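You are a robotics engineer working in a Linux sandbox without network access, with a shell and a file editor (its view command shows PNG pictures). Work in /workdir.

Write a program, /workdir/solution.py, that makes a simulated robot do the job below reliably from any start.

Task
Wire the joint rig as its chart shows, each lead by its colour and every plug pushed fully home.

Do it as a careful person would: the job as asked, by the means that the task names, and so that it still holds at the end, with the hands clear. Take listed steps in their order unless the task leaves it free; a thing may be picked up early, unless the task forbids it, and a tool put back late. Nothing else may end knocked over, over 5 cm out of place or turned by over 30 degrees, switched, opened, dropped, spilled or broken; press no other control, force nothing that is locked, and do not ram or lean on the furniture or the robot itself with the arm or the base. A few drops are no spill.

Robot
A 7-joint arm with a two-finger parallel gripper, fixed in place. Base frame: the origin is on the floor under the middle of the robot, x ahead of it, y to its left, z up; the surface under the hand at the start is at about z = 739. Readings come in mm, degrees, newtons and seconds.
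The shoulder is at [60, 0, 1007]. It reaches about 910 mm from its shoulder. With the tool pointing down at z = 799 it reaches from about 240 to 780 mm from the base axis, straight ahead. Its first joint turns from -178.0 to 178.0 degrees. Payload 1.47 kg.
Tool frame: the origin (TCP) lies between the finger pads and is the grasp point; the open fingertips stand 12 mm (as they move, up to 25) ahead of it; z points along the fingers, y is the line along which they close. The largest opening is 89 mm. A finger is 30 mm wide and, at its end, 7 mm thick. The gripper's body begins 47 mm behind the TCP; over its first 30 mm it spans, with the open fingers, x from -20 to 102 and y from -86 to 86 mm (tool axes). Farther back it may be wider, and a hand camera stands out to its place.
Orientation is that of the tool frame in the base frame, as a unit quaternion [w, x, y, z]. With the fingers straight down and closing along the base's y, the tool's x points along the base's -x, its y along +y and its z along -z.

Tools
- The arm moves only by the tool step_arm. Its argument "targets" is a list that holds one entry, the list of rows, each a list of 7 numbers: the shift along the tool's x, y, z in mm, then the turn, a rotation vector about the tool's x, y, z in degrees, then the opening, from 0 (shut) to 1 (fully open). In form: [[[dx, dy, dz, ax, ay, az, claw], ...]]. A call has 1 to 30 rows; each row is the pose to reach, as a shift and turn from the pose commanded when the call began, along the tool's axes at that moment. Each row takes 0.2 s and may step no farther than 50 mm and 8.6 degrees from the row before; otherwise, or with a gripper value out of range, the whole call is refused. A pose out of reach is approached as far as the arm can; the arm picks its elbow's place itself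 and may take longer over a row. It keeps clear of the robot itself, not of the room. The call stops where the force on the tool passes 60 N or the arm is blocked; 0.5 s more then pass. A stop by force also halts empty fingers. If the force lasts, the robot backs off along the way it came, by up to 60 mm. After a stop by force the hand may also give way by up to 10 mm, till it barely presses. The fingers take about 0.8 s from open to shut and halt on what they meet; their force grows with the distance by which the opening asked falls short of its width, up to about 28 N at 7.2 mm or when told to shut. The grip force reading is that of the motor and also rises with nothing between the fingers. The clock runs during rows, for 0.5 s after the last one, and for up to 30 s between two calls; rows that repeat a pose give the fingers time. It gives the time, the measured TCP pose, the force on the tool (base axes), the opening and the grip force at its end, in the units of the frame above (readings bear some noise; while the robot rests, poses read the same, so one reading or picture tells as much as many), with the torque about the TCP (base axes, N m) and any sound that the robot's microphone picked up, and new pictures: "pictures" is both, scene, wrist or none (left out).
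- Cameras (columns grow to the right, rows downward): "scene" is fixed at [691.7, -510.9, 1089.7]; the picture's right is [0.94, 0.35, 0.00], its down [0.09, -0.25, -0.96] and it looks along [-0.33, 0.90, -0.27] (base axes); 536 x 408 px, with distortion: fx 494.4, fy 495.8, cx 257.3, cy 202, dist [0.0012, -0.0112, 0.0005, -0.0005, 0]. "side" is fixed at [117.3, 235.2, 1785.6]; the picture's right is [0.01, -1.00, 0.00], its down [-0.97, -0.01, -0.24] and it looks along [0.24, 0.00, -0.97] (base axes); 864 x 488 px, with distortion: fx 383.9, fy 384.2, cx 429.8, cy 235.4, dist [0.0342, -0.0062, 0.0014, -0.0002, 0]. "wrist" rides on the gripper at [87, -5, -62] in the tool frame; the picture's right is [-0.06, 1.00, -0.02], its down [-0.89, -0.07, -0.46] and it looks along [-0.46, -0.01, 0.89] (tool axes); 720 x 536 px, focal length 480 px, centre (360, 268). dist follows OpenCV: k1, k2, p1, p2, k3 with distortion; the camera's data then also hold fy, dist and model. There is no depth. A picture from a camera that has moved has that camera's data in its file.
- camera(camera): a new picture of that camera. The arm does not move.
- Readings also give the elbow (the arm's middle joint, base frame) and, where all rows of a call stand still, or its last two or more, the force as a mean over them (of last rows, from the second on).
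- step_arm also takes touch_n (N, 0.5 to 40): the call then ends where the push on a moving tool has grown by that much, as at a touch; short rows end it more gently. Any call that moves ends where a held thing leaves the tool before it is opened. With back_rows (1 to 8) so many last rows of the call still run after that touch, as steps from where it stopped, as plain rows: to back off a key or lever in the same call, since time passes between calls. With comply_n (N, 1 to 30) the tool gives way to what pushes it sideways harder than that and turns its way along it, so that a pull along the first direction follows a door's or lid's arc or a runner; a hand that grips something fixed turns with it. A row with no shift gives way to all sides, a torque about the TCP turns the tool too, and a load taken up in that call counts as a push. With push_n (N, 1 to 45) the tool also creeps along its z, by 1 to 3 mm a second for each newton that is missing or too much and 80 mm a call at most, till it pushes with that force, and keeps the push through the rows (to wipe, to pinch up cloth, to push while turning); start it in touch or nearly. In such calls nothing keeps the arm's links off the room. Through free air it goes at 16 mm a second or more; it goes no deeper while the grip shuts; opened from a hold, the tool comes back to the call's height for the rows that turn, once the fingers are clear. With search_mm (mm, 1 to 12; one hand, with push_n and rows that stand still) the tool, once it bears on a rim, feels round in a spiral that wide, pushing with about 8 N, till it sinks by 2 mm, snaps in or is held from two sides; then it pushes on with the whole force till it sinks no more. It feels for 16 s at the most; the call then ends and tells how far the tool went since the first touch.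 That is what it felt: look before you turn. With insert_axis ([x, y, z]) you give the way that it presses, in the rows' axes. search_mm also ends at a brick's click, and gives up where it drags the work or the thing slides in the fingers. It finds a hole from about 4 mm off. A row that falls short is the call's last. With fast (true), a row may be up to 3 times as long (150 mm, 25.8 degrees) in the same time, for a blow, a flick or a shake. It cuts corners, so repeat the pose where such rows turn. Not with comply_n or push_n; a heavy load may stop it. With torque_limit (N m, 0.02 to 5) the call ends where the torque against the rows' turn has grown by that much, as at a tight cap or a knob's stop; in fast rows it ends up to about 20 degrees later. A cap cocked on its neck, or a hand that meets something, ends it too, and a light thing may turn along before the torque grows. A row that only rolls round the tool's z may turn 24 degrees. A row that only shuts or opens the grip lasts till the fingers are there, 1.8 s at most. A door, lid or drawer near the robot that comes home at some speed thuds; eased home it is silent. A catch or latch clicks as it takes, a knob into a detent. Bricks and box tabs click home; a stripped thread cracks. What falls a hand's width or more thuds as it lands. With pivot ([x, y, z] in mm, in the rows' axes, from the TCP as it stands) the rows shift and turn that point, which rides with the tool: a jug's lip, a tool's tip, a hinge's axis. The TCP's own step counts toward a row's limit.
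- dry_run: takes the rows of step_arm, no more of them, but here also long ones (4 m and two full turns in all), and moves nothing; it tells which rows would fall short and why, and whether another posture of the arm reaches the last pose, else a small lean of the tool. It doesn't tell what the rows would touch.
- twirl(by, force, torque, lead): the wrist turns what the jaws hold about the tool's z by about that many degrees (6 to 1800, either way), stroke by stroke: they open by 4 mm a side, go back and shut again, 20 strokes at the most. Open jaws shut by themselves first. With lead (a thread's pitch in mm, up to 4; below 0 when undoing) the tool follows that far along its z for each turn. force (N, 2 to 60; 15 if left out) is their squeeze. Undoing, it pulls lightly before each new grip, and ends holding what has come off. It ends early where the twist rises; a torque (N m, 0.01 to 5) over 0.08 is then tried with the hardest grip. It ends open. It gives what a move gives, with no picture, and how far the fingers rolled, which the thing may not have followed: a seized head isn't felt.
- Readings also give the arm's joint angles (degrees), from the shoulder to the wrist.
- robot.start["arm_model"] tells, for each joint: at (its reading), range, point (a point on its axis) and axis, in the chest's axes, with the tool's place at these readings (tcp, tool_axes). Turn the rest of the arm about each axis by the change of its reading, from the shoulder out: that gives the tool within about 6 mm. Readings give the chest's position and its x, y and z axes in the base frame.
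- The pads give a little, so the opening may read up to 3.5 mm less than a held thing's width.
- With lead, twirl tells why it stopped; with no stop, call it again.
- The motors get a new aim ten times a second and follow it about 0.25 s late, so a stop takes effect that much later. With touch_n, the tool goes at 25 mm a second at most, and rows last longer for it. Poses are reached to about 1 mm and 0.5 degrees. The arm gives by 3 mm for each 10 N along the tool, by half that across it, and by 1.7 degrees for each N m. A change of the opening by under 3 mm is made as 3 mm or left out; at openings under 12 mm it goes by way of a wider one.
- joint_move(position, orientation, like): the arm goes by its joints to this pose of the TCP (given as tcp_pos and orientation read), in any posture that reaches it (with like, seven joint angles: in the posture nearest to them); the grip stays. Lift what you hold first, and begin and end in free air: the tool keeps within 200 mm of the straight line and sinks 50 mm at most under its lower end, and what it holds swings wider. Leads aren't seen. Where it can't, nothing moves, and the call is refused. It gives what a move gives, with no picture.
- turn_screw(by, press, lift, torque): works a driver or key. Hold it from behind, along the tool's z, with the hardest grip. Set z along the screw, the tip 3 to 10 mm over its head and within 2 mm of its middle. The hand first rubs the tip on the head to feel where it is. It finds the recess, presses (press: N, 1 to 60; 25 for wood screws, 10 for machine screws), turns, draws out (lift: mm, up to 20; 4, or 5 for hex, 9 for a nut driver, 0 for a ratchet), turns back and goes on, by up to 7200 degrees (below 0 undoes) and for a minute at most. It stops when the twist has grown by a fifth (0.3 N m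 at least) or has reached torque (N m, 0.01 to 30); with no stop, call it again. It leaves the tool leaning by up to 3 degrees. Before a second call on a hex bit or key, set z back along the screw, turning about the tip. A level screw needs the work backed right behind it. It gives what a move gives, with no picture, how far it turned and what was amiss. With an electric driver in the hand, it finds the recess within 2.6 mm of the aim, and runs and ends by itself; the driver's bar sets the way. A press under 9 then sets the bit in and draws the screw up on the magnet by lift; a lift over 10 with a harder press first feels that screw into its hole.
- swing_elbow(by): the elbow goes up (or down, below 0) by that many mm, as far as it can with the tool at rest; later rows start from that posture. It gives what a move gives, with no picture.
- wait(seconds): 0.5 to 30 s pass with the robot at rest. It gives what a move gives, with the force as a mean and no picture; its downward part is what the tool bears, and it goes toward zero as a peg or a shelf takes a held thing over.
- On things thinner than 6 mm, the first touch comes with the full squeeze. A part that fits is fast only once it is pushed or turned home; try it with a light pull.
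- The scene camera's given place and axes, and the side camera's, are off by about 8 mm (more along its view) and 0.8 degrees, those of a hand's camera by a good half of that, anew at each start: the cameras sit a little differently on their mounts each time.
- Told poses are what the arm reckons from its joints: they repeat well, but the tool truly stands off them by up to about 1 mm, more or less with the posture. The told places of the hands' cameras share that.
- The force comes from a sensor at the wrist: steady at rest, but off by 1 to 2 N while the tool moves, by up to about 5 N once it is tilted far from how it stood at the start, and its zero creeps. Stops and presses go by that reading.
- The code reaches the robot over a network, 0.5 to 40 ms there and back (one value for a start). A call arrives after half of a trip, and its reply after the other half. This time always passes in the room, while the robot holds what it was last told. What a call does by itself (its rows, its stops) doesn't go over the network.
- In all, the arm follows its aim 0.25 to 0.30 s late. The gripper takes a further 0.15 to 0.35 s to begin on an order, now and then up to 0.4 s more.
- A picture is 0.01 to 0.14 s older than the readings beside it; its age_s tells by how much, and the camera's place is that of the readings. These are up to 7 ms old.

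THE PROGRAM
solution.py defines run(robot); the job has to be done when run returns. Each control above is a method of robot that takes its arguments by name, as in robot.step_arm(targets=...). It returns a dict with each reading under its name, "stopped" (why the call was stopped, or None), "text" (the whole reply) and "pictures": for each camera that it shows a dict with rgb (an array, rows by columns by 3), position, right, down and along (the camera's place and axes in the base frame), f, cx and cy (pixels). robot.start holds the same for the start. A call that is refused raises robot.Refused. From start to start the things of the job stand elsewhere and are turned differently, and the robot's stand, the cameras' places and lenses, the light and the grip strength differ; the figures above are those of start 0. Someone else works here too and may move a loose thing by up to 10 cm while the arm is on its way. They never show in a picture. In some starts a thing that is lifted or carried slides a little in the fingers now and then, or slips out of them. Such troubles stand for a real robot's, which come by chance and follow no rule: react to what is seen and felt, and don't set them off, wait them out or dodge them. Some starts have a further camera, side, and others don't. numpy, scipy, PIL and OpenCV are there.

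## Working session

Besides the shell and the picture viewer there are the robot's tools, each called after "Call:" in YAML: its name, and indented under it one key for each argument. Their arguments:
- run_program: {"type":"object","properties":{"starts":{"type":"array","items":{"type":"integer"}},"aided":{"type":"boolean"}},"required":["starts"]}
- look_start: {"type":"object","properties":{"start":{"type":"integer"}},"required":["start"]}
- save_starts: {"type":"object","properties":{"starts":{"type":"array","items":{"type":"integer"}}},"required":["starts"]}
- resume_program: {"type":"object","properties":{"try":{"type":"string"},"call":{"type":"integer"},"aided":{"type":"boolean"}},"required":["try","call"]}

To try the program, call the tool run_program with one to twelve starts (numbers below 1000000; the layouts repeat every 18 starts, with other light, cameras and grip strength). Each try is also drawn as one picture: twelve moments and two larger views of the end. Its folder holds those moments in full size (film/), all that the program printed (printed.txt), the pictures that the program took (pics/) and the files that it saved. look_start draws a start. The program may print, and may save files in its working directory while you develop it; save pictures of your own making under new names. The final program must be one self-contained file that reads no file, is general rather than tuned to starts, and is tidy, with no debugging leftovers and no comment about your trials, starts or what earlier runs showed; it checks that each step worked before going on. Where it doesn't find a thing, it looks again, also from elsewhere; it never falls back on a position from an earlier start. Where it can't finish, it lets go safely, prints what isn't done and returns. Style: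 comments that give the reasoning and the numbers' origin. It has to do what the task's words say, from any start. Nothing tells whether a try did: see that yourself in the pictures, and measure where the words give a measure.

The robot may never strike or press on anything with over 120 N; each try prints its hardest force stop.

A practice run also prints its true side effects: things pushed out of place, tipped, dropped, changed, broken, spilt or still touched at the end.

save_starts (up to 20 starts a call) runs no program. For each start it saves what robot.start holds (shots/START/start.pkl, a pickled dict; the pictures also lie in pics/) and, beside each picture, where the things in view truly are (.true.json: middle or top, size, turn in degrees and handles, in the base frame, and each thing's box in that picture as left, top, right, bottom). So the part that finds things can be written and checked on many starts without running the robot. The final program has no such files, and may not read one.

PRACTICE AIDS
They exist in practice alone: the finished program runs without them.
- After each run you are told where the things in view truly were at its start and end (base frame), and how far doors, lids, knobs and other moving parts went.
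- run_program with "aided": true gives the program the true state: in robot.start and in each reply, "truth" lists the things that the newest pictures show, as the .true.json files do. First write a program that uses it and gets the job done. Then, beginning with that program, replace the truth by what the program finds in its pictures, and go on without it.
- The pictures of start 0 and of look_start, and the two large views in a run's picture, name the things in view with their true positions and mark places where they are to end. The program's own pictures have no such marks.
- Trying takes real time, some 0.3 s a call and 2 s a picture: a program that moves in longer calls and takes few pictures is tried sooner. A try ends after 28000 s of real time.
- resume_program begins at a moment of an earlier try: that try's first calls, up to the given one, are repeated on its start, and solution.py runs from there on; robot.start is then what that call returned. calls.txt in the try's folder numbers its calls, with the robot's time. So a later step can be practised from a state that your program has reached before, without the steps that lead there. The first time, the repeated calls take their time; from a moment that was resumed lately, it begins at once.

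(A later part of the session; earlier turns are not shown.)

```bash
cd /workdir && ls && wc -l src/*.py dev.py && cat mk.sh && cat src/a_head.py src/b_arm.py
```

```text
cal2.pkl
dev.py
dump.py
ed.py
fin.py
geo0.py
hov.py
kit.py
m1.py
m2.py
mk.sh
mkres.py
mont.py
odd.sh
old
pics
pics.py
prof.py
rolls.py
runs
shots
showlog.py
solution.py
src
start0
t1.py
t10.py
t11.py
t12.py
t13.py
t14.py
t2.py
t3.py
t4.py
t5.py
t6.py
t7.py
t8.py
t9.py
v
xlib.py
   95 src/a_head.py
  165 src/b_arm.py
  159 src/c_view.py
   48 src/d_chart.py
  201 src/e_plugs.py
  109 src/f_grasp.py
  642 src/z_job.py
   62 dev.py
 1481 total
cd /workdir && cat src/[a-z]_*.py dev.py > solution.py && (cd /tmp && python3 -c "
import sys; sys.path.insert(0,'/workdir'); import solution") && echo built
"""Wire the joint rig as its chart shows."""
import itertools
from collections import Counter
from dataclasses import dataclass, replace
from functools import cache, cached_property

import cv2
import numpy as np
from scipy import ndimage
from scipy.optimize import least_squares
from scipy.spatial.transform import Rotation

X, Y, Z = np.eye(3)

# The hand, from the robot's description.
FULL_OPENING = 89.0
TIP = 24.5              # fingertips ahead of the TCP at openings under 30 mm
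FINGER_HALF = 15.0      # half a finger's width
ROUGH_BENCH = 739.0     # good to 10 mm; it serves for the first look only

# The make of the rig, scaled off calibrated pictures.
SOCKETS = 12            # in one row, in the order of the dots on the chart
RING = 11.0             # middle radius of the 3 mm wide ring printed round each socket
SOCKET_HEIGHT = 40.0
MODULE_HEIGHT = 86.0
KNOB_HEIGHT = 142.0     # the knobs and the stop button stand on the modules, 30 mm or more back
CRUISE = 200.0          # TCP height at which the fingertips clear the knobs by 30 mm
BENCH_DEPTH = 285.0     # from the faces to the front edge of the bench
BODY = np.array([16.0, 8.0, 8.0])   # half sizes of a plug's body
PIN = 14.0              # the longest of the metal ends
BOOT = 13.0             # the stiff sleeve between body and cable
CABLE = 5.0
LEAD = 430.0            # from the tip of one plug to the boot of the other
PLUG_PARTS = np.array([np.c_[-BODY, BODY], [(BODY[0], BODY[0] + PIN), (-6, 6), (-4, 4)],
                       [(-BODY[0] - BOOT, -BODY[0]), (-4.5, 4.5), (-4.5, 4.5)]])
HUES = {"orange": 24, "yellow": 52, "green": 135, "blue": 222}

HOVER = 70.0            # from this far over a grasp, the plug is in the middle of the picture
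ROUNDS = 50
ROUNDS = 24  # dev
HOME = 2.0              # a plug that stands out more has not snapped in; the camera tells it to 1 mm
EMPTY = 99.0            # stands for that distance where a socket has no plug
PUSH = 47.0             # N; the stiffest plugs take about 42 N
SNAG = 5.0              # N; a lead drags with under 1 N, and the sensor is off by up to 2 N in motion


class Trouble(Exception):
    """A step did not work out."""


def unit(v):
    return v / np.linalg.norm(v, axis=-1, keepdims=True)


def turn(axis, degrees):
    return Rotation.from_rotvec(np.radians(degrees) * axis).as_matrix()


def turn_between(a, b):
    """The rotation vector from orientation a to b, in a's axes and in degrees."""
    return np.degrees(Rotation.from_matrix(a.T @ b).as_rotvec())


def wrap(degrees):
    return (degrees + 180) % 360 - 180


def ahead(heading):
    return np.array([np.cos(np.radians(heading)), np.sin(np.radians(heading)), 0.0])


def heading_of(v):
    return np.degrees(np.arctan2(v[1], v[0]))


def hand_axes(heading, tilt=0.0, roll=0.0):
    """Fingers down with the camera behind them, looking along the heading; tilt leans them forward."""
    return turn(Z, heading) @ turn(X, roll) @ turn(Y, 180 - tilt)


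def block(xs, ys, zs):
    """All points with these coordinates, as a list."""
    return np.stack(np.meshgrid(xs, ys, zs), -1).reshape(-1, 3).astype(float)


def hand_parts(opening):
    """Boxes round the hand in the tool frame, as (x, y, z) ranges. The first six are the fingers."""
    gap = opening / 2
    finger = [((-15, 15), (gap, gap + 7), (12, TIP)), ((-15, 15), (gap, gap + 15), (-22, 12)),
              ((-19, 19), (gap, gap + 50), (-60, -22))]
    body = [((-24, 40), (-54, 54), (-150, -47)), ((-58, -24), (-40, 40), (-150, -79))]
    camera = [((40, 108), (-50, 50), (-90, -45))]
    return finger + [(xs, (-ys[1], -ys[0]), zs) for xs, ys, zs in finger] + body + camera


class Arm:
    """Moves the arm. Poses are in a level work frame, at first the base frame.

    With the camera behind the fingers, the last joint works near the 10 degree gap in its range.
    So each posture lies on one `side` of the gap (-1 or 1), and is chosen here.
    """

    def __init__(self, robot):
        self.robot, self.reading = robot, robot.start
        self.origin, self.axes = np.zeros(3), np.eye(3)
        self.opening = min(FULL_OPENING, robot.start["gripper_width"])
        self.snapped = False        # the microphone has heard a plug snap home
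        model, chest = robot.start["arm_model"], np.array(robot.start["chest axes"])
        self.zero = np.array(model["at"])
        self.pivots = np.array(model["point"]) @ chest + robot.start["chest position"]
        self.hinges = unit(np.array(model["axis"]) @ chest)
        self.tool = (np.array(model["tcp"]) @ chest + robot.start["chest position"],
                     (np.array(model["tool_axes"]) @ chest).T)
        # Keep 8 degrees from every stop, the elbow up and neither straight nor folded,
        # and the wrist off its singular straight position.
        low, high = np.array(model["range"]).T
        self.limits = (np.maximum(low + 8, [-128, -60, -180, 28, -70, 10, -180]),
                       np.minimum(high - 8, [128, 90, 180, 155, 70, 180, 180]))
        self.p, self.R = self.measured()
        camera = robot.start["pictures"]["wrist"]
        self.eye, self.gaze = (camera["position"] - self.p) @ self.R, camera["along"] @ self.R

    def set_frame(self, origin, axes):
        self.origin, self.axes = origin, axes
        self.p, self.R = self.measured()

    def to_work(self, p, R):
        return (p - self.origin) @ self.axes, self.axes.T @ R

    def measured(self):
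        return self.to_work(np.array(self.reading["tcp_pos"]),
                            Rotation.from_quat(np.roll(self.reading["orientation"], -1)).as_matrix())

    @property
    def joints(self):
        return np.array(self.reading["joint angles"])

    @property
    def side(self):
        return 1 if self.joints[6] > 0 else -1

    @property
    def width(self):
        return self.reading["gripper_width"]

    @property
    def force(self):
        return np.array(self.reading["contact_force"]) @ self.axes

    @property
    def shoulder(self):
        return (self.pivots[0] - self.origin) @ self.axes

    def forward(self, q):
        """The tool's pose at these joint angles, its Jacobian per degree, and the elbow's place."""
        R, shift, pivots, hinges = self.axes.T, -self.origin @ self.axes, [], []
        turns = Rotation.from_rotvec(self.hinges * np.radians(q - self.zero)[:, None]).as_matrix()
        for step, pivot, hinge in zip(turns, self.pivots, self.hinges):
            pivots.append(R @ pivot + shift)
            hinges.append(R @ hinge)
            shift, R = shift + R @ (pivot - step @ pivot), R @ step
        p = R @ self.tool[0] + shift
        jacobian = np.radians(np.c_[np.cross(hinges, p - np.array(pivots)), hinges].T)
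        return p, R @ self.tool[1], jacobian, pivots[3]

    def solve(self, p, R, seed, pull):
        """Joint angles for a pose, drawn weakly toward the seed, or None if it is out of reach."""
        def miss(q):
            at, axes, _, _ = self.forward(q)
            return np.r_[at - p, 300 * Rotation.from_matrix(axes @ R.T).as_rotvec(), pull * (q - seed)]

        def slope(q):
            return np.r_[self.forward(q)[2] * np.repeat([1, 300], 3)[:, None], np.diag(pull)]

        first = np.clip(seed, self.limits[0] + 1, self.limits[1] - 1)
        fit = least_squares(miss, first, slope, bounds=self.limits, ftol=1e-3, max_nfev=40)
        # The camera mast stands behind the base, so the elbow has to stay over or ahead of it.
        elbow = self.axes @ self.forward(fit.x)[3] + self.origin
        return fit.x if np.linalg.norm(fit.fun[:6]) < 1 and elbow[0] > -40 else None

    def bearing(self, p):
        return heading_of(p - self.shoulder)

    def wrist_angle(self, p, R, side):
        """What the last joint would read on that side with the elbow straight up."""
        return wrap(self.bearing(p) - heading_of(-R[:, 0])) + 180 * side

    def sides(self, *poses):
        """Both sides, first the one on which these poses need the elbow swung out least."""
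        return sorted((self.side, -self.side),
                      key=lambda side: max(170, *(abs(self.wrist_angle(*pose, side)) for pose in poses)))

    def posture(self, p, R, side):
        """The elbow-up posture for a pose on that side, or None."""
        wrist, bearing = self.wrist_angle(p, R, side), heading_of(self.axes @ (p - self.shoulder))
        if abs(wrist) > 225:    # swinging the elbow out makes up 60 degrees at the very most
            return None
        # The shoulder is singular upright, so start it leaning the way that the elbow must swing.
        for lean in (50 * side, 110 * side) if abs(wrist) > 165 else (0,):
            seed = np.array([bearing + lean, 25, -lean, 110, 0, 50, wrist])
            q = self.solve(p, R, seed, np.array([0, 0, 0.003, 0, 0.01, 0, 0]))
            if q is not None:
                return q
        return None

    def fly(self, p, R, q, splits=3):
        """Go to a pose in free air by the joints, in hops near the straight line; False if refused."""
        shares = np.linspace(0, 1, 9)[:, None]
        path = self.joints + shares * (q - self.joints)
        stray = np.array([self.forward(step)[0] for step in path]) - self.p - shares * (p - self.p)
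        if splits and (stray[:, 2].min() < -15 or np.abs(stray).max() > 45):
            via, axes = (self.p + p) / 2, self.forward(path[4])[1]
            between = self.solve(via, axes, path[4], np.full(7, 0.003))
            if between is not None:
                return self.fly(via, axes, between, splits - 1) and self.fly(p, R, q, splits - 1)
        try:
            self.reading = self.robot.joint_move(
                position=(self.axes @ p + self.origin).tolist(), like=q.tolist(),
                orientation=np.roll(Rotation.from_matrix(self.axes @ R).as_quat(), 1).tolist())
        except self.robot.Refused:
            return False
        self.p, self.R = self.measured()
        if self.reading["stopped"]:
            raise Trouble(self.reading["stopped"])
        return True

    def send(self, rows, **options):
        rows = [[*map(float, row), self.opening / FULL_OPENING] for row in rows]
        self.reading = self.robot.step_arm(targets=[rows], **options)
        self.snapped |= "snap" in str(self.reading.get("heard"))

    def line(self, p, R=None, speed=150.0, **options):
        """Go straight to a pose at that speed (mm/s); tells whether the tool got there."""
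        R = self.R if R is None else R
        change = np.r_[(p - self.p) @ self.R, turn_between(self.R, R)]
        # A row lasts 0.2 s and may turn 8.6 degrees; a call holds 30 rows.
        count = min(int(max(np.linalg.norm(change[:3]) / (0.2 * speed), np.linalg.norm(change[3:]) / 6)) + 1, 29)
        self.send([change * min(1, k / count) for k in range(1, count + 2)], **options)
        at, axes = self.measured()
        there = (not self.reading["stopped"] and np.linalg.norm(at - p) < 2.5
                 and np.linalg.norm(turn_between(axes, R)) < 1.5)
        # A load bends the arm but leaves its aim; a stop or the end of its reach does not.
        aimed = there or not (self.reading["stopped"] or "out of reach" in self.reading["text"])
        self.p, self.R = (np.array(p, float), R) if aimed else (at, axes)
        return there

    def creep(self, p, R=None, force=SNAG, speed=25.0):
        """Go straight to a pose, but stop where something resists with that force."""
        return self.line(p, R, speed, touch_n=force)

    def jaws(self, opening):
        self.opening = float(opening)
        self.send([np.zeros(6)])

    def picture(self):
        """A wrist picture. A picture is up to 0.14 s old, so the arm rests for a row first."""
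        self.send([np.zeros(6)], pictures="wrist")
        return self.reading["pictures"]["wrist"]
```

```bash
cd /workdir && cat src/c_view.py
```

```text
class View:
    """A wrist picture together with where the camera stood, in the work frame."""

    def __init__(self, picture):
        self.rgb, self.f = picture["rgb"], picture["f"]
        self.centre = np.array([picture["cx"], picture["cy"]])
        self.grey = cv2.cvtColor(self.rgb, cv2.COLOR_RGB2GRAY).astype(np.float32)
        axes = np.column_stack([picture["right"], picture["down"], picture["along"]])
        self.told = np.array(picture["position"], float), Rotation.from_matrix(axes).as_matrix()
        self.p, self.R = self.told

    def place(self, mount, origin, axes):
        """Apply the camera's mounting error (shift in mm, turn in degrees) and a work frame."""
        p, R = self.told
        self.p, self.R = (p + R @ mount[:3] - origin) @ axes, axes.T @ R @ turn(mount[3:], 1)

    def pixels(self, points):
        local = (points - self.p) @ self.R
        return self.centre + self.f * local[..., :2] / np.maximum(local[..., 2:], 1)

    def rays(self, pixels):
        flat = (np.asarray(pixels) - self.centre) / self.f
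        return unit(np.concatenate([flat, np.ones_like(flat[..., :1])], -1) @ self.R.T)

    def meet(self, pixels, point, normal):
        """Where the pixels' rays meet a plane."""
        rays = self.rays(pixels)
        return self.p + rays * (((point - self.p) @ normal) / (rays @ normal))[..., None]

    def sample(self, image, points, outside=0):
        """The image's values at a two-dimensional array of points in space."""
        pixels = np.clip(self.pixels(points), -9, 9999).astype(np.float32)
        return cv2.remap(image, pixels, None, cv2.INTER_LINEAR, borderValue=outside)


def ring_outlines(view):
    """Light or dark blobs with a hole and an elliptic outline: (ray, distance if a ring, sign)."""
    level = np.log(cv2.GaussianBlur(view.grey, (0, 0), 0.7) + 10)
    level -= cv2.GaussianBlur(level, (0, 0), 6)
    found = []
    for sign, contrast in itertools.product((1, -1), (0.1, 0.04, 0.2)):
        outlines, tree = cv2.findContours((sign * level > contrast).astype(np.uint8),
                                          cv2.RETR_CCOMP, cv2.CHAIN_APPROX_NONE)
        for k, outline in enumerate(outlines):
            if tree[0, k, 2] < 0 or not 40 < len(outline) < 400:
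                continue
            # Seen along its own ray, a circle's long axis is its true diameter.
            rays = view.rays(outline[:, 0])
            ray = unit(rays.mean(0))
            across = np.linalg.svd(ray[None])[2][1:]
            flat = (view.f * (rays @ across.T) / (rays @ ray)[:, None]).astype(np.float32)
            middle, size, angle = cv2.fitEllipse(flat)
            radii = np.linalg.norm((flat - middle) @ turn(Z, angle)[:2, :2] / size, axis=1)
            distance = view.f * 2 * (RING + 1.5) / max(size)
            known = any(ray @ r > 0.9999 and abs(distance / d - 1) < 0.15 and sign == s for r, d, s in found)
            if radii.std() * min(size) < 0.55 and not known:
                found.append((ray, distance, sign))
    return found


def measure_ring(view, centre, normal, sign):
    """Centre a ring by its two edges on 48 spokes: (pixel, distance by its size), or None."""
    angles, radii = np.linspace(0, 2 * np.pi, 48, endpoint=False), np.arange(7.2, 15.5, 0.1)
    terms = np.c_[np.ones(48), np.cos(angles), np.sin(angles)]
    plane = np.array([np.cross(normal, Z), Z])
    for _ in range(4):
        spokes = sign * view.sample(view.grey, centre + (terms[:, 1:] @ plane)[:, None] * radii[:, None])
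        slope = ndimage.gaussian_filter1d(spokes, 4, axis=1, order=1, mode="nearest")
        inner, outer = radii[slope.argmax(1)], radii[slope.argmin(1)]
        middle, weight = (inner + outer) / 2, np.ones(48)
        for _ in range(5):
            fit = np.linalg.lstsq(terms * weight[:, None], middle * weight, rcond=None)[0]
            miss = np.abs(middle - terms @ fit)
            weight = 1 / (1 + (miss / 0.4) ** 2)
        centre = view.p + (centre + fit[1:] @ plane - view.p) * RING / np.clip(fit[0], 9, 13)
    if np.mean((miss < 0.45) & (np.abs(outer - inner - 3.2) < 1.6)) > 0.8 and abs(fit[0] - RING) < 0.2:
        return view.pixels(centre), np.linalg.norm(centre - view.p)
    return None


class Rig:
    """The row of sockets and the wrist camera's mounting error, fitted to all rings seen so far.

    Its frame has x along the row, y into the modules' faces and z up from the bench.
    """

    def __init__(self):
        self.mount, self.origin, self.axes = np.zeros(6), np.zeros(3), np.eye(3)
        self.marks = []         # each socket's x
        self.sightings = {}     # view -> index into marks -> (pixel, distance)

    @property
    def sockets(self):
        return np.array([[x, 0, SOCKET_HEIGHT] for x in sorted(self.marks)])

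    def place(self, view):
        view.place(self.mount, self.origin, self.axes)

    def first_row(self, view):
        """Take up the frame of the longest level row of at least three rings in the picture."""
        outlines, best = ring_outlines(view), 2
        for (a, far_a, _), (b, far_b, _) in itertools.combinations(outlines, 2):
            drop = (a[2] * far_a + b[2] * far_b) / 2
            if abs(view.p[2] + drop - ROUGH_BENCH - SOCKET_HEIGHT) > 50:
                continue
            point = view.p + a * drop / a[2]
            normal = np.cross(Z, unit(a / a[2] - b / b[2]))
            normal *= np.sign(normal @ a)
            level = [(view.p + ray * drop / ray[2], sign) for ray, _, sign in outlines]
            rings = [measure_ring(view, at, normal, sign) for at, sign in level if abs((at - point) @ normal) < 4]
            row = [view.p + view.rays(pixel) * distance for pixel, distance in filter(None, rings)]
            if len(row) > best:
                best, self.origin = len(row), np.mean(row, 0) - SOCKET_HEIGHT * Z
                self.axes = np.column_stack([np.cross(normal, Z), normal, Z])
        return best > 2

    def add(self, view):
        """Take in a picture's rings. It takes a few rounds, as a better frame brings out more."""
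        if not self.marks and not self.first_row(view):
            return
        for _ in range(3):
            self.place(view)
            found = {}
            for ray, distance, sign in ring_outlines(view):
                at = view.p - ray * view.p[1] / ray[1]
                if abs(at[2] - SOCKET_HEIGHT) > 25 or abs(np.linalg.norm(at - view.p) / distance - 1) > 0.2:
                    continue
                ring = measure_ring(view, at, Y, sign)
                if ring:
                    # Sockets are over 50 mm apart, so a ring within 25 mm of a mark is that socket.
                    if all(abs(x - at[0]) > 25 for x in self.marks):
                        self.marks.append(at[0])
                    found[np.argmin(np.abs(np.array(self.marks) - at[0]))] = ring
            if len(found) <= len(self.sightings.get(view, ())):
                break
            self.sightings[view] = found
            self.adjust()

    def adjust(self):
        """Bundle adjustment. The mount is held to the stated error of about 5 mm and 0.5 degrees."""
        def unpack(x):
            return x[:6], self.origin + self.axes @ [0, x[6], x[7]], self.axes @ turn(Z, x[8]), list(x[9:])

        def miss(x):
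            *frame, marks = unpack(x)
            misses = [x[:3] / 5, x[3:6] / 0.5]
            for view, rings in self.sightings.items():
                view.place(*frame)
                for index, (pixel, distance) in rings.items():
                    at = np.array([marks[index], 0, SOCKET_HEIGHT])
                    misses.append(np.r_[(view.pixels(at) - pixel) / 0.5,
                                        (np.linalg.norm(at - view.p) / distance - 1) / 0.02])
            return np.concatenate(misses)

        fit = least_squares(miss, np.r_[self.mount, 0, 0, 0, self.marks], loss="soft_l1", f_scale=2, ftol=1e-5)
        self.scatter = np.sqrt(np.mean(miss(fit.x) ** 2))
        self.mount, self.origin, self.axes, self.marks = unpack(fit.x)
```

```bash
cd /workdir && cat src/e_plugs.py
```

```text
@dataclass(eq=False)
class Plug:
    colour: str
    centre: np.ndarray      # of the body
    heading: float
    pitch: float = 0.0      # nose up
    score: float = 0.0
    covered: float = 0.0    # share of the body that other leads hide

    @property
    def axes(self):
        return turn(Z, self.heading) @ turn(Y, -self.pitch)

    def carry(self, points):
        """Points given in the plug's own frame (x toward the pin), in the rig's frame."""
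        return self.centre + points @ self.axes.T


@dataclass
class Stretch:
    """A short piece of a plug's cable."""
    at: np.ndarray
    heading: float          # toward the plug
    along: float            # the way from the plug's tip
    under: str | None       # the colour of a lead that lies over it


class Sight:
    """A view of the bench, sorted into the leads' colours. `solids` are point sets that hide it."""

    # Probes in a plug's frame: on the body, on the boot, and just clear of its front and flanks.
    INSIDE = block(np.linspace(-14.5, 14.5, 9), np.linspace(-6.5, 6.5, 5), 0)
    TAIL = block(np.linspace(-34, -22, 5), (-1.5, 1.5), 0)
    FRONT = block((18, 20, 23), (-5, -2, 2, 5), 0)
    FLANKS = np.r_[block(np.linspace(-14, 14, 5), (-11.5, -9.5, 9.5, 11.5), 0), block((-25, -20), (-7.5, 7.5), 0)]

    def __init__(self, view, solids):
        self.view = view
        self.seen = np.ones(view.grey.shape, np.float32)
        for solid in solids:
            corners = np.clip(view.pixels(solid), -30000, 30000).astype(np.int32)
            cv2.fillConvexPoly(self.seen, cv2.convexHull(corners), 0)
        pixels = np.argwhere(self.seen)[::37]
        on_bench = pixels[view.meet(pixels[:, ::-1], np.zeros(3), Z)[:, 1] > -BENCH_DEPTH]
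        if len(on_bench) < 100:
            raise Trouble("the bench is not in view")
        white = np.median(view.rgb[tuple(on_bench.T)], axis=0)
        # Closing over 45 mm wipes out even two plugs side by side, but keeps the broad shadows.
        size = int(45 * view.f * -view.R[2, 2] / view.p[2]) | 1
        ground = cv2.dilate(cv2.GaussianBlur(view.grey, (0, 0), 2) * self.seen, np.ones((size, size)))
        ground = cv2.erode(ground + 255 * (1 - self.seen), np.ones((size, size)))
        self.strengths = colour_strengths(cv2.GaussianBlur(view.rgb / white, (0, 0), 0.7),
                                          cv2.GaussianBlur(view.grey, (0, 0), 0.7) / (ground + 1))
        self.masks = {colour: (strength > 1) * self.seen for colour, strength in self.strengths.items()}
        # Shadows at the foot of a plug pass for faint black, so only deep black counts as in the way.
        self.solid = {**self.masks, "black": (self.strengths["black"] > 1.7) * self.seen}

    def others(self, colour):
        return sum(mask for other, mask in self.solid.items() if other != colour)

    @cached_property
    def plugs(self):
        """All plugs in view, taken as lying on the bench. Their edges have to bear the shape out."""
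        plugs = []
        for rough in itertools.chain.from_iterable(map(self.plug_shapes, self.masks)):
            fine = fit_plug(rough, [self], (5, 5, 0.01, 15, 0.01))
            plugs.append(replace(fine if fine.score > 0.4 else rough, score=rough.score + 0.4 * fine.score))
        return [plug for plug in plugs if plug.score > 1.3]

    def plug_shapes(self, colour):
        """Patches of one colour that are shaped like a plug with its boot."""
        view, own = self.view, self.masks[colour]
        if not own.any():
            return []
        grid = np.stack(np.meshgrid(np.arange(-450.0, 450) + view.meet(view.centre, np.zeros(3), Z)[0],
                                    np.arange(-BENCH_DEPTH - 50, 35), BODY[2], indexing="ij"), -1)[:, :, 0]

        def footprint(mask):
            """Where the mask holds both at a body's foot and at its top, which undoes the slant."""
            return np.minimum(view.sample(mask, grid - 6 * Z), view.sample(mask, grid + 6 * Z))

        plain, level = footprint(own), view.sample(self.solid[colour], grid)
        likely = footprint(np.maximum(own, 0.7 * cv2.dilate(self.others(colour) + 1 - self.seen, None).clip(0, 1)))
        cells = np.argwhere((cv2.blur(likely, (11, 11)) > 0.7) & (cv2.blur(plain, (21, 21)) > 0.3))
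        cells = cells[((cells >= 40) & (cells < np.array(plain.shape) - 40)).all(1)]
        if not len(cells):
            return []

        def share(image, probes, heading):
            at = cells[:, None] + (probes @ turn(Z, heading).T)[:, :2].round().astype(int)
            return image[at[..., 0], at[..., 1]].mean(1)

        headings = np.arange(-90, 270, 5)
        scores = np.array([share(likely, self.INSIDE, h) + 0.4 * share(level, self.TAIL, h)
                           - 0.3 * share(plain, self.FRONT, h) - 0.4 * share(plain, self.FLANKS, h)
                           for h in headings])
        found = []
        while scores.max() > 1.05:      # a plug that lies free scores up to 1.4
            best, cell = np.unravel_index(scores.argmax(), scores.shape)
            plug = Plug(colour, grid[tuple(cells[cell])], headings[best], score=scores.max())
            plug.covered = view.sample(self.others(colour), plug.carry(self.INSIDE + BODY * Z)[None]).mean()
            found.append(plug)
            offsets = (grid[tuple(cells.T)] - plug.centre) @ plug.axes
            scores[:, (np.abs(offsets) < BODY + 6).all(1)] = 0
        return found

    def edges(self, plug, reach):
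        """Pair points on the body's outline with the sharpest edge within `reach` mm of each.

        Gives the points (plug frame), the edges' pixels, normals scaled so that a miss comes
        out in mm, and weights for the edges' contrast.
        """
        view = self.view
        # The body is a box with edges rounded by 3 mm.
        skin = (block(*np.c_[3 - BODY, BODY - 3])[:, None] + 3 * unit(block(*[(-3, -1, 1, 3)] * 3))).reshape(-1, 3)
        outline = skin[cv2.convexHull(view.pixels(plug.carry(skin)).astype(np.float32), returnPoints=False)[:, 0]]
        outline = np.r_[outline, outline[:1]]
        run = np.r_[0, np.linalg.norm(np.diff(view.pixels(plug.carry(outline)), axis=0), axis=1).cumsum()]
        stations = np.linspace(0, run[-1], 80, endpoint=False)
        points = np.column_stack([np.interp(stations, run, column) for column in outline.T])
        pixels = view.pixels(plug.carry(points))
        normals = unit(np.roll(pixels, -1, axis=0) - np.roll(pixels, 1, axis=0))[:, ::-1] * [1, -1]
        scale = view.f / ((plug.centre - view.p) @ view.R[:, 2])
        steps = np.arange(-reach * scale, reach * scale, 0.25)
        probes = (pixels[:, None] + steps[:, None] * normals[:, None]).astype(np.float32)
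        profile, seen = (cv2.remap(image, probes, None, cv2.INTER_LINEAR)
                         for image in (self.strengths[plug.colour], self.seen))
        fall = -4 * ndimage.gaussian_filter1d(profile, 2, axis=1, order=1, mode="nearest")
        weights = np.clip(fall.max(1) / 0.15 - 0.5, 0, 1) * seen.min(1)
        return points, pixels + steps[fall.argmax(1), None] * normals, normals / scale, weights

    def cable(self, plug):
        """Follow the cable back from the boot in 5 mm stretches, also under other leads."""
        view, own = self.view, self.masks[plug.colour]
        trail = cv2.GaussianBlur(np.maximum(own, 0.5 * self.others(plug.colour)), (0, 0), 1.5)
        at, heading, path = plug.carry(-(BODY[0] + BOOT) * X), plug.heading, []
        for along in np.arange(PIN + 2 * BODY[0] + BOOT + 5, LEAD, 5):
            options = heading + np.arange(-24, 25, 3)
            probes = at - np.array([ahead(h) for h in options])[:, None] * np.arange(3, 15)[:, None]
            fits = view.sample(trail, probes).mean(1) - 0.002 * np.abs(options - heading)
            if fits.max() < 0.25 or sum(bool(stretch.under) for stretch in path[-9:]) == 9:
                break
            heading = options[fits.argmax()]
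            at = at - 5 * ahead(heading)
            at[2] = max(CABLE / 2, at[2] - 1)       # it sags by about 1 in 5
            patch = (at + block(range(-7, 12), range(-9, 10), 0) @ turn(Z, heading).T).reshape(19, 19, 3)
            # A cable that breaks this one's colour and runs right across the patch fills a quarter of it.
            broken = view.sample(own, patch[7:12, 7:12]).max(0).min() < 0.5
            share, cover = max((view.sample(mask, patch).mean(), colour)
                               for colour, mask in self.masks.items() if colour != plug.colour)
            path.append(Stretch(at, heading, along, cover if broken and share > 0.17 else None))
        while path and path[-1].under:      # it never came out again, so that was another lead
            path.pop()
        return path

    def clutter(self, plug, colours, cable=()):
        """The mask of these leads, without that plug and these stretches of its cable."""
        mask = sum((self.solid[colour] for colour in colours), np.zeros_like(self.seen))
        parts = [plug.carry(block(*(part + [-1.5, 1.5]))) for part in PLUG_PARTS]
        for part in parts + [stretch.at + block(*[(-CABLE, CABLE)] * 3) for stretch in cable]:
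            cv2.fillConvexPoly(mask, cv2.convexHull(self.view.pixels(part).astype(np.int32)), 0)
        return mask


def plug_gap(view, colour, socket):
    """How far the plug in a socket stands out from home; EMPTY if there is none, NaN if in doubt.

    From the front and above, the body's lower back edge shows against the bench.
    That is where the colour narrows from the body's 16 mm to the boot's 10 at most.
    """
    gaps = np.arange(-6, PIN, 0.25)
    edge = socket - (2 * BODY[0] - 0.9) * Y - (BODY[2] - 0.9) * Z      # 0.9 mm for its rounding
    patch = view.sample(view.rgb, edge - gaps[:, None, None] * Y + np.arange(-24, 24, 0.5)[:, None] * X)
    balanced = patch[:, 20:-20] / np.percentile(patch, 60, axis=(0, 1))
    widths = 0.5 * (colour_strengths(balanced, balanced.mean(-1))[colour] > 1).sum(1)
    gap = min(gaps[widths < 12.5], default=np.nan)
    return EMPTY if gap < -4 else gap


def fit_plug(plug, sights, slack):
    """Fit a plug's outline to the pictures; `slack` is how far x, y, z, heading and pitch may be off.

    The score of the result is the share of its outline that lies on an edge.
    """
    def moved(x):
        return replace(plug, centre=plug.centre + x[:3], heading=plug.heading + x[3], pitch=plug.pitch + x[4])

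    def miss(x, pairs):
        # Blur makes a dark thing's edges look up to 0.5 mm tighter; x[5] takes that up.
        return np.concatenate([0.5 * x / slack] + [
            weights * (((sight.view.pixels(moved(x).carry(points)) - pixels) * normals).sum(1) + x[5])
            for sight, (points, pixels, normals, weights) in zip(sights, pairs)])

    x, slack = np.zeros(6), np.r_[slack, 0.5]
    for reach in (4, 3, 2, 2):
        pairs = [sight.edges(moved(x), reach) for sight in sights]
        x = least_squares(miss, x, args=(pairs,), loss="cauchy", f_scale=reach / 5, x_scale=slack, ftol=1e-4).x
    sharp = np.concatenate([weights > 0 for *_, weights in pairs])
    return replace(moved(x), score=np.mean(sharp & (np.abs(miss(x, pairs)[6:]) < 0.7)))
```

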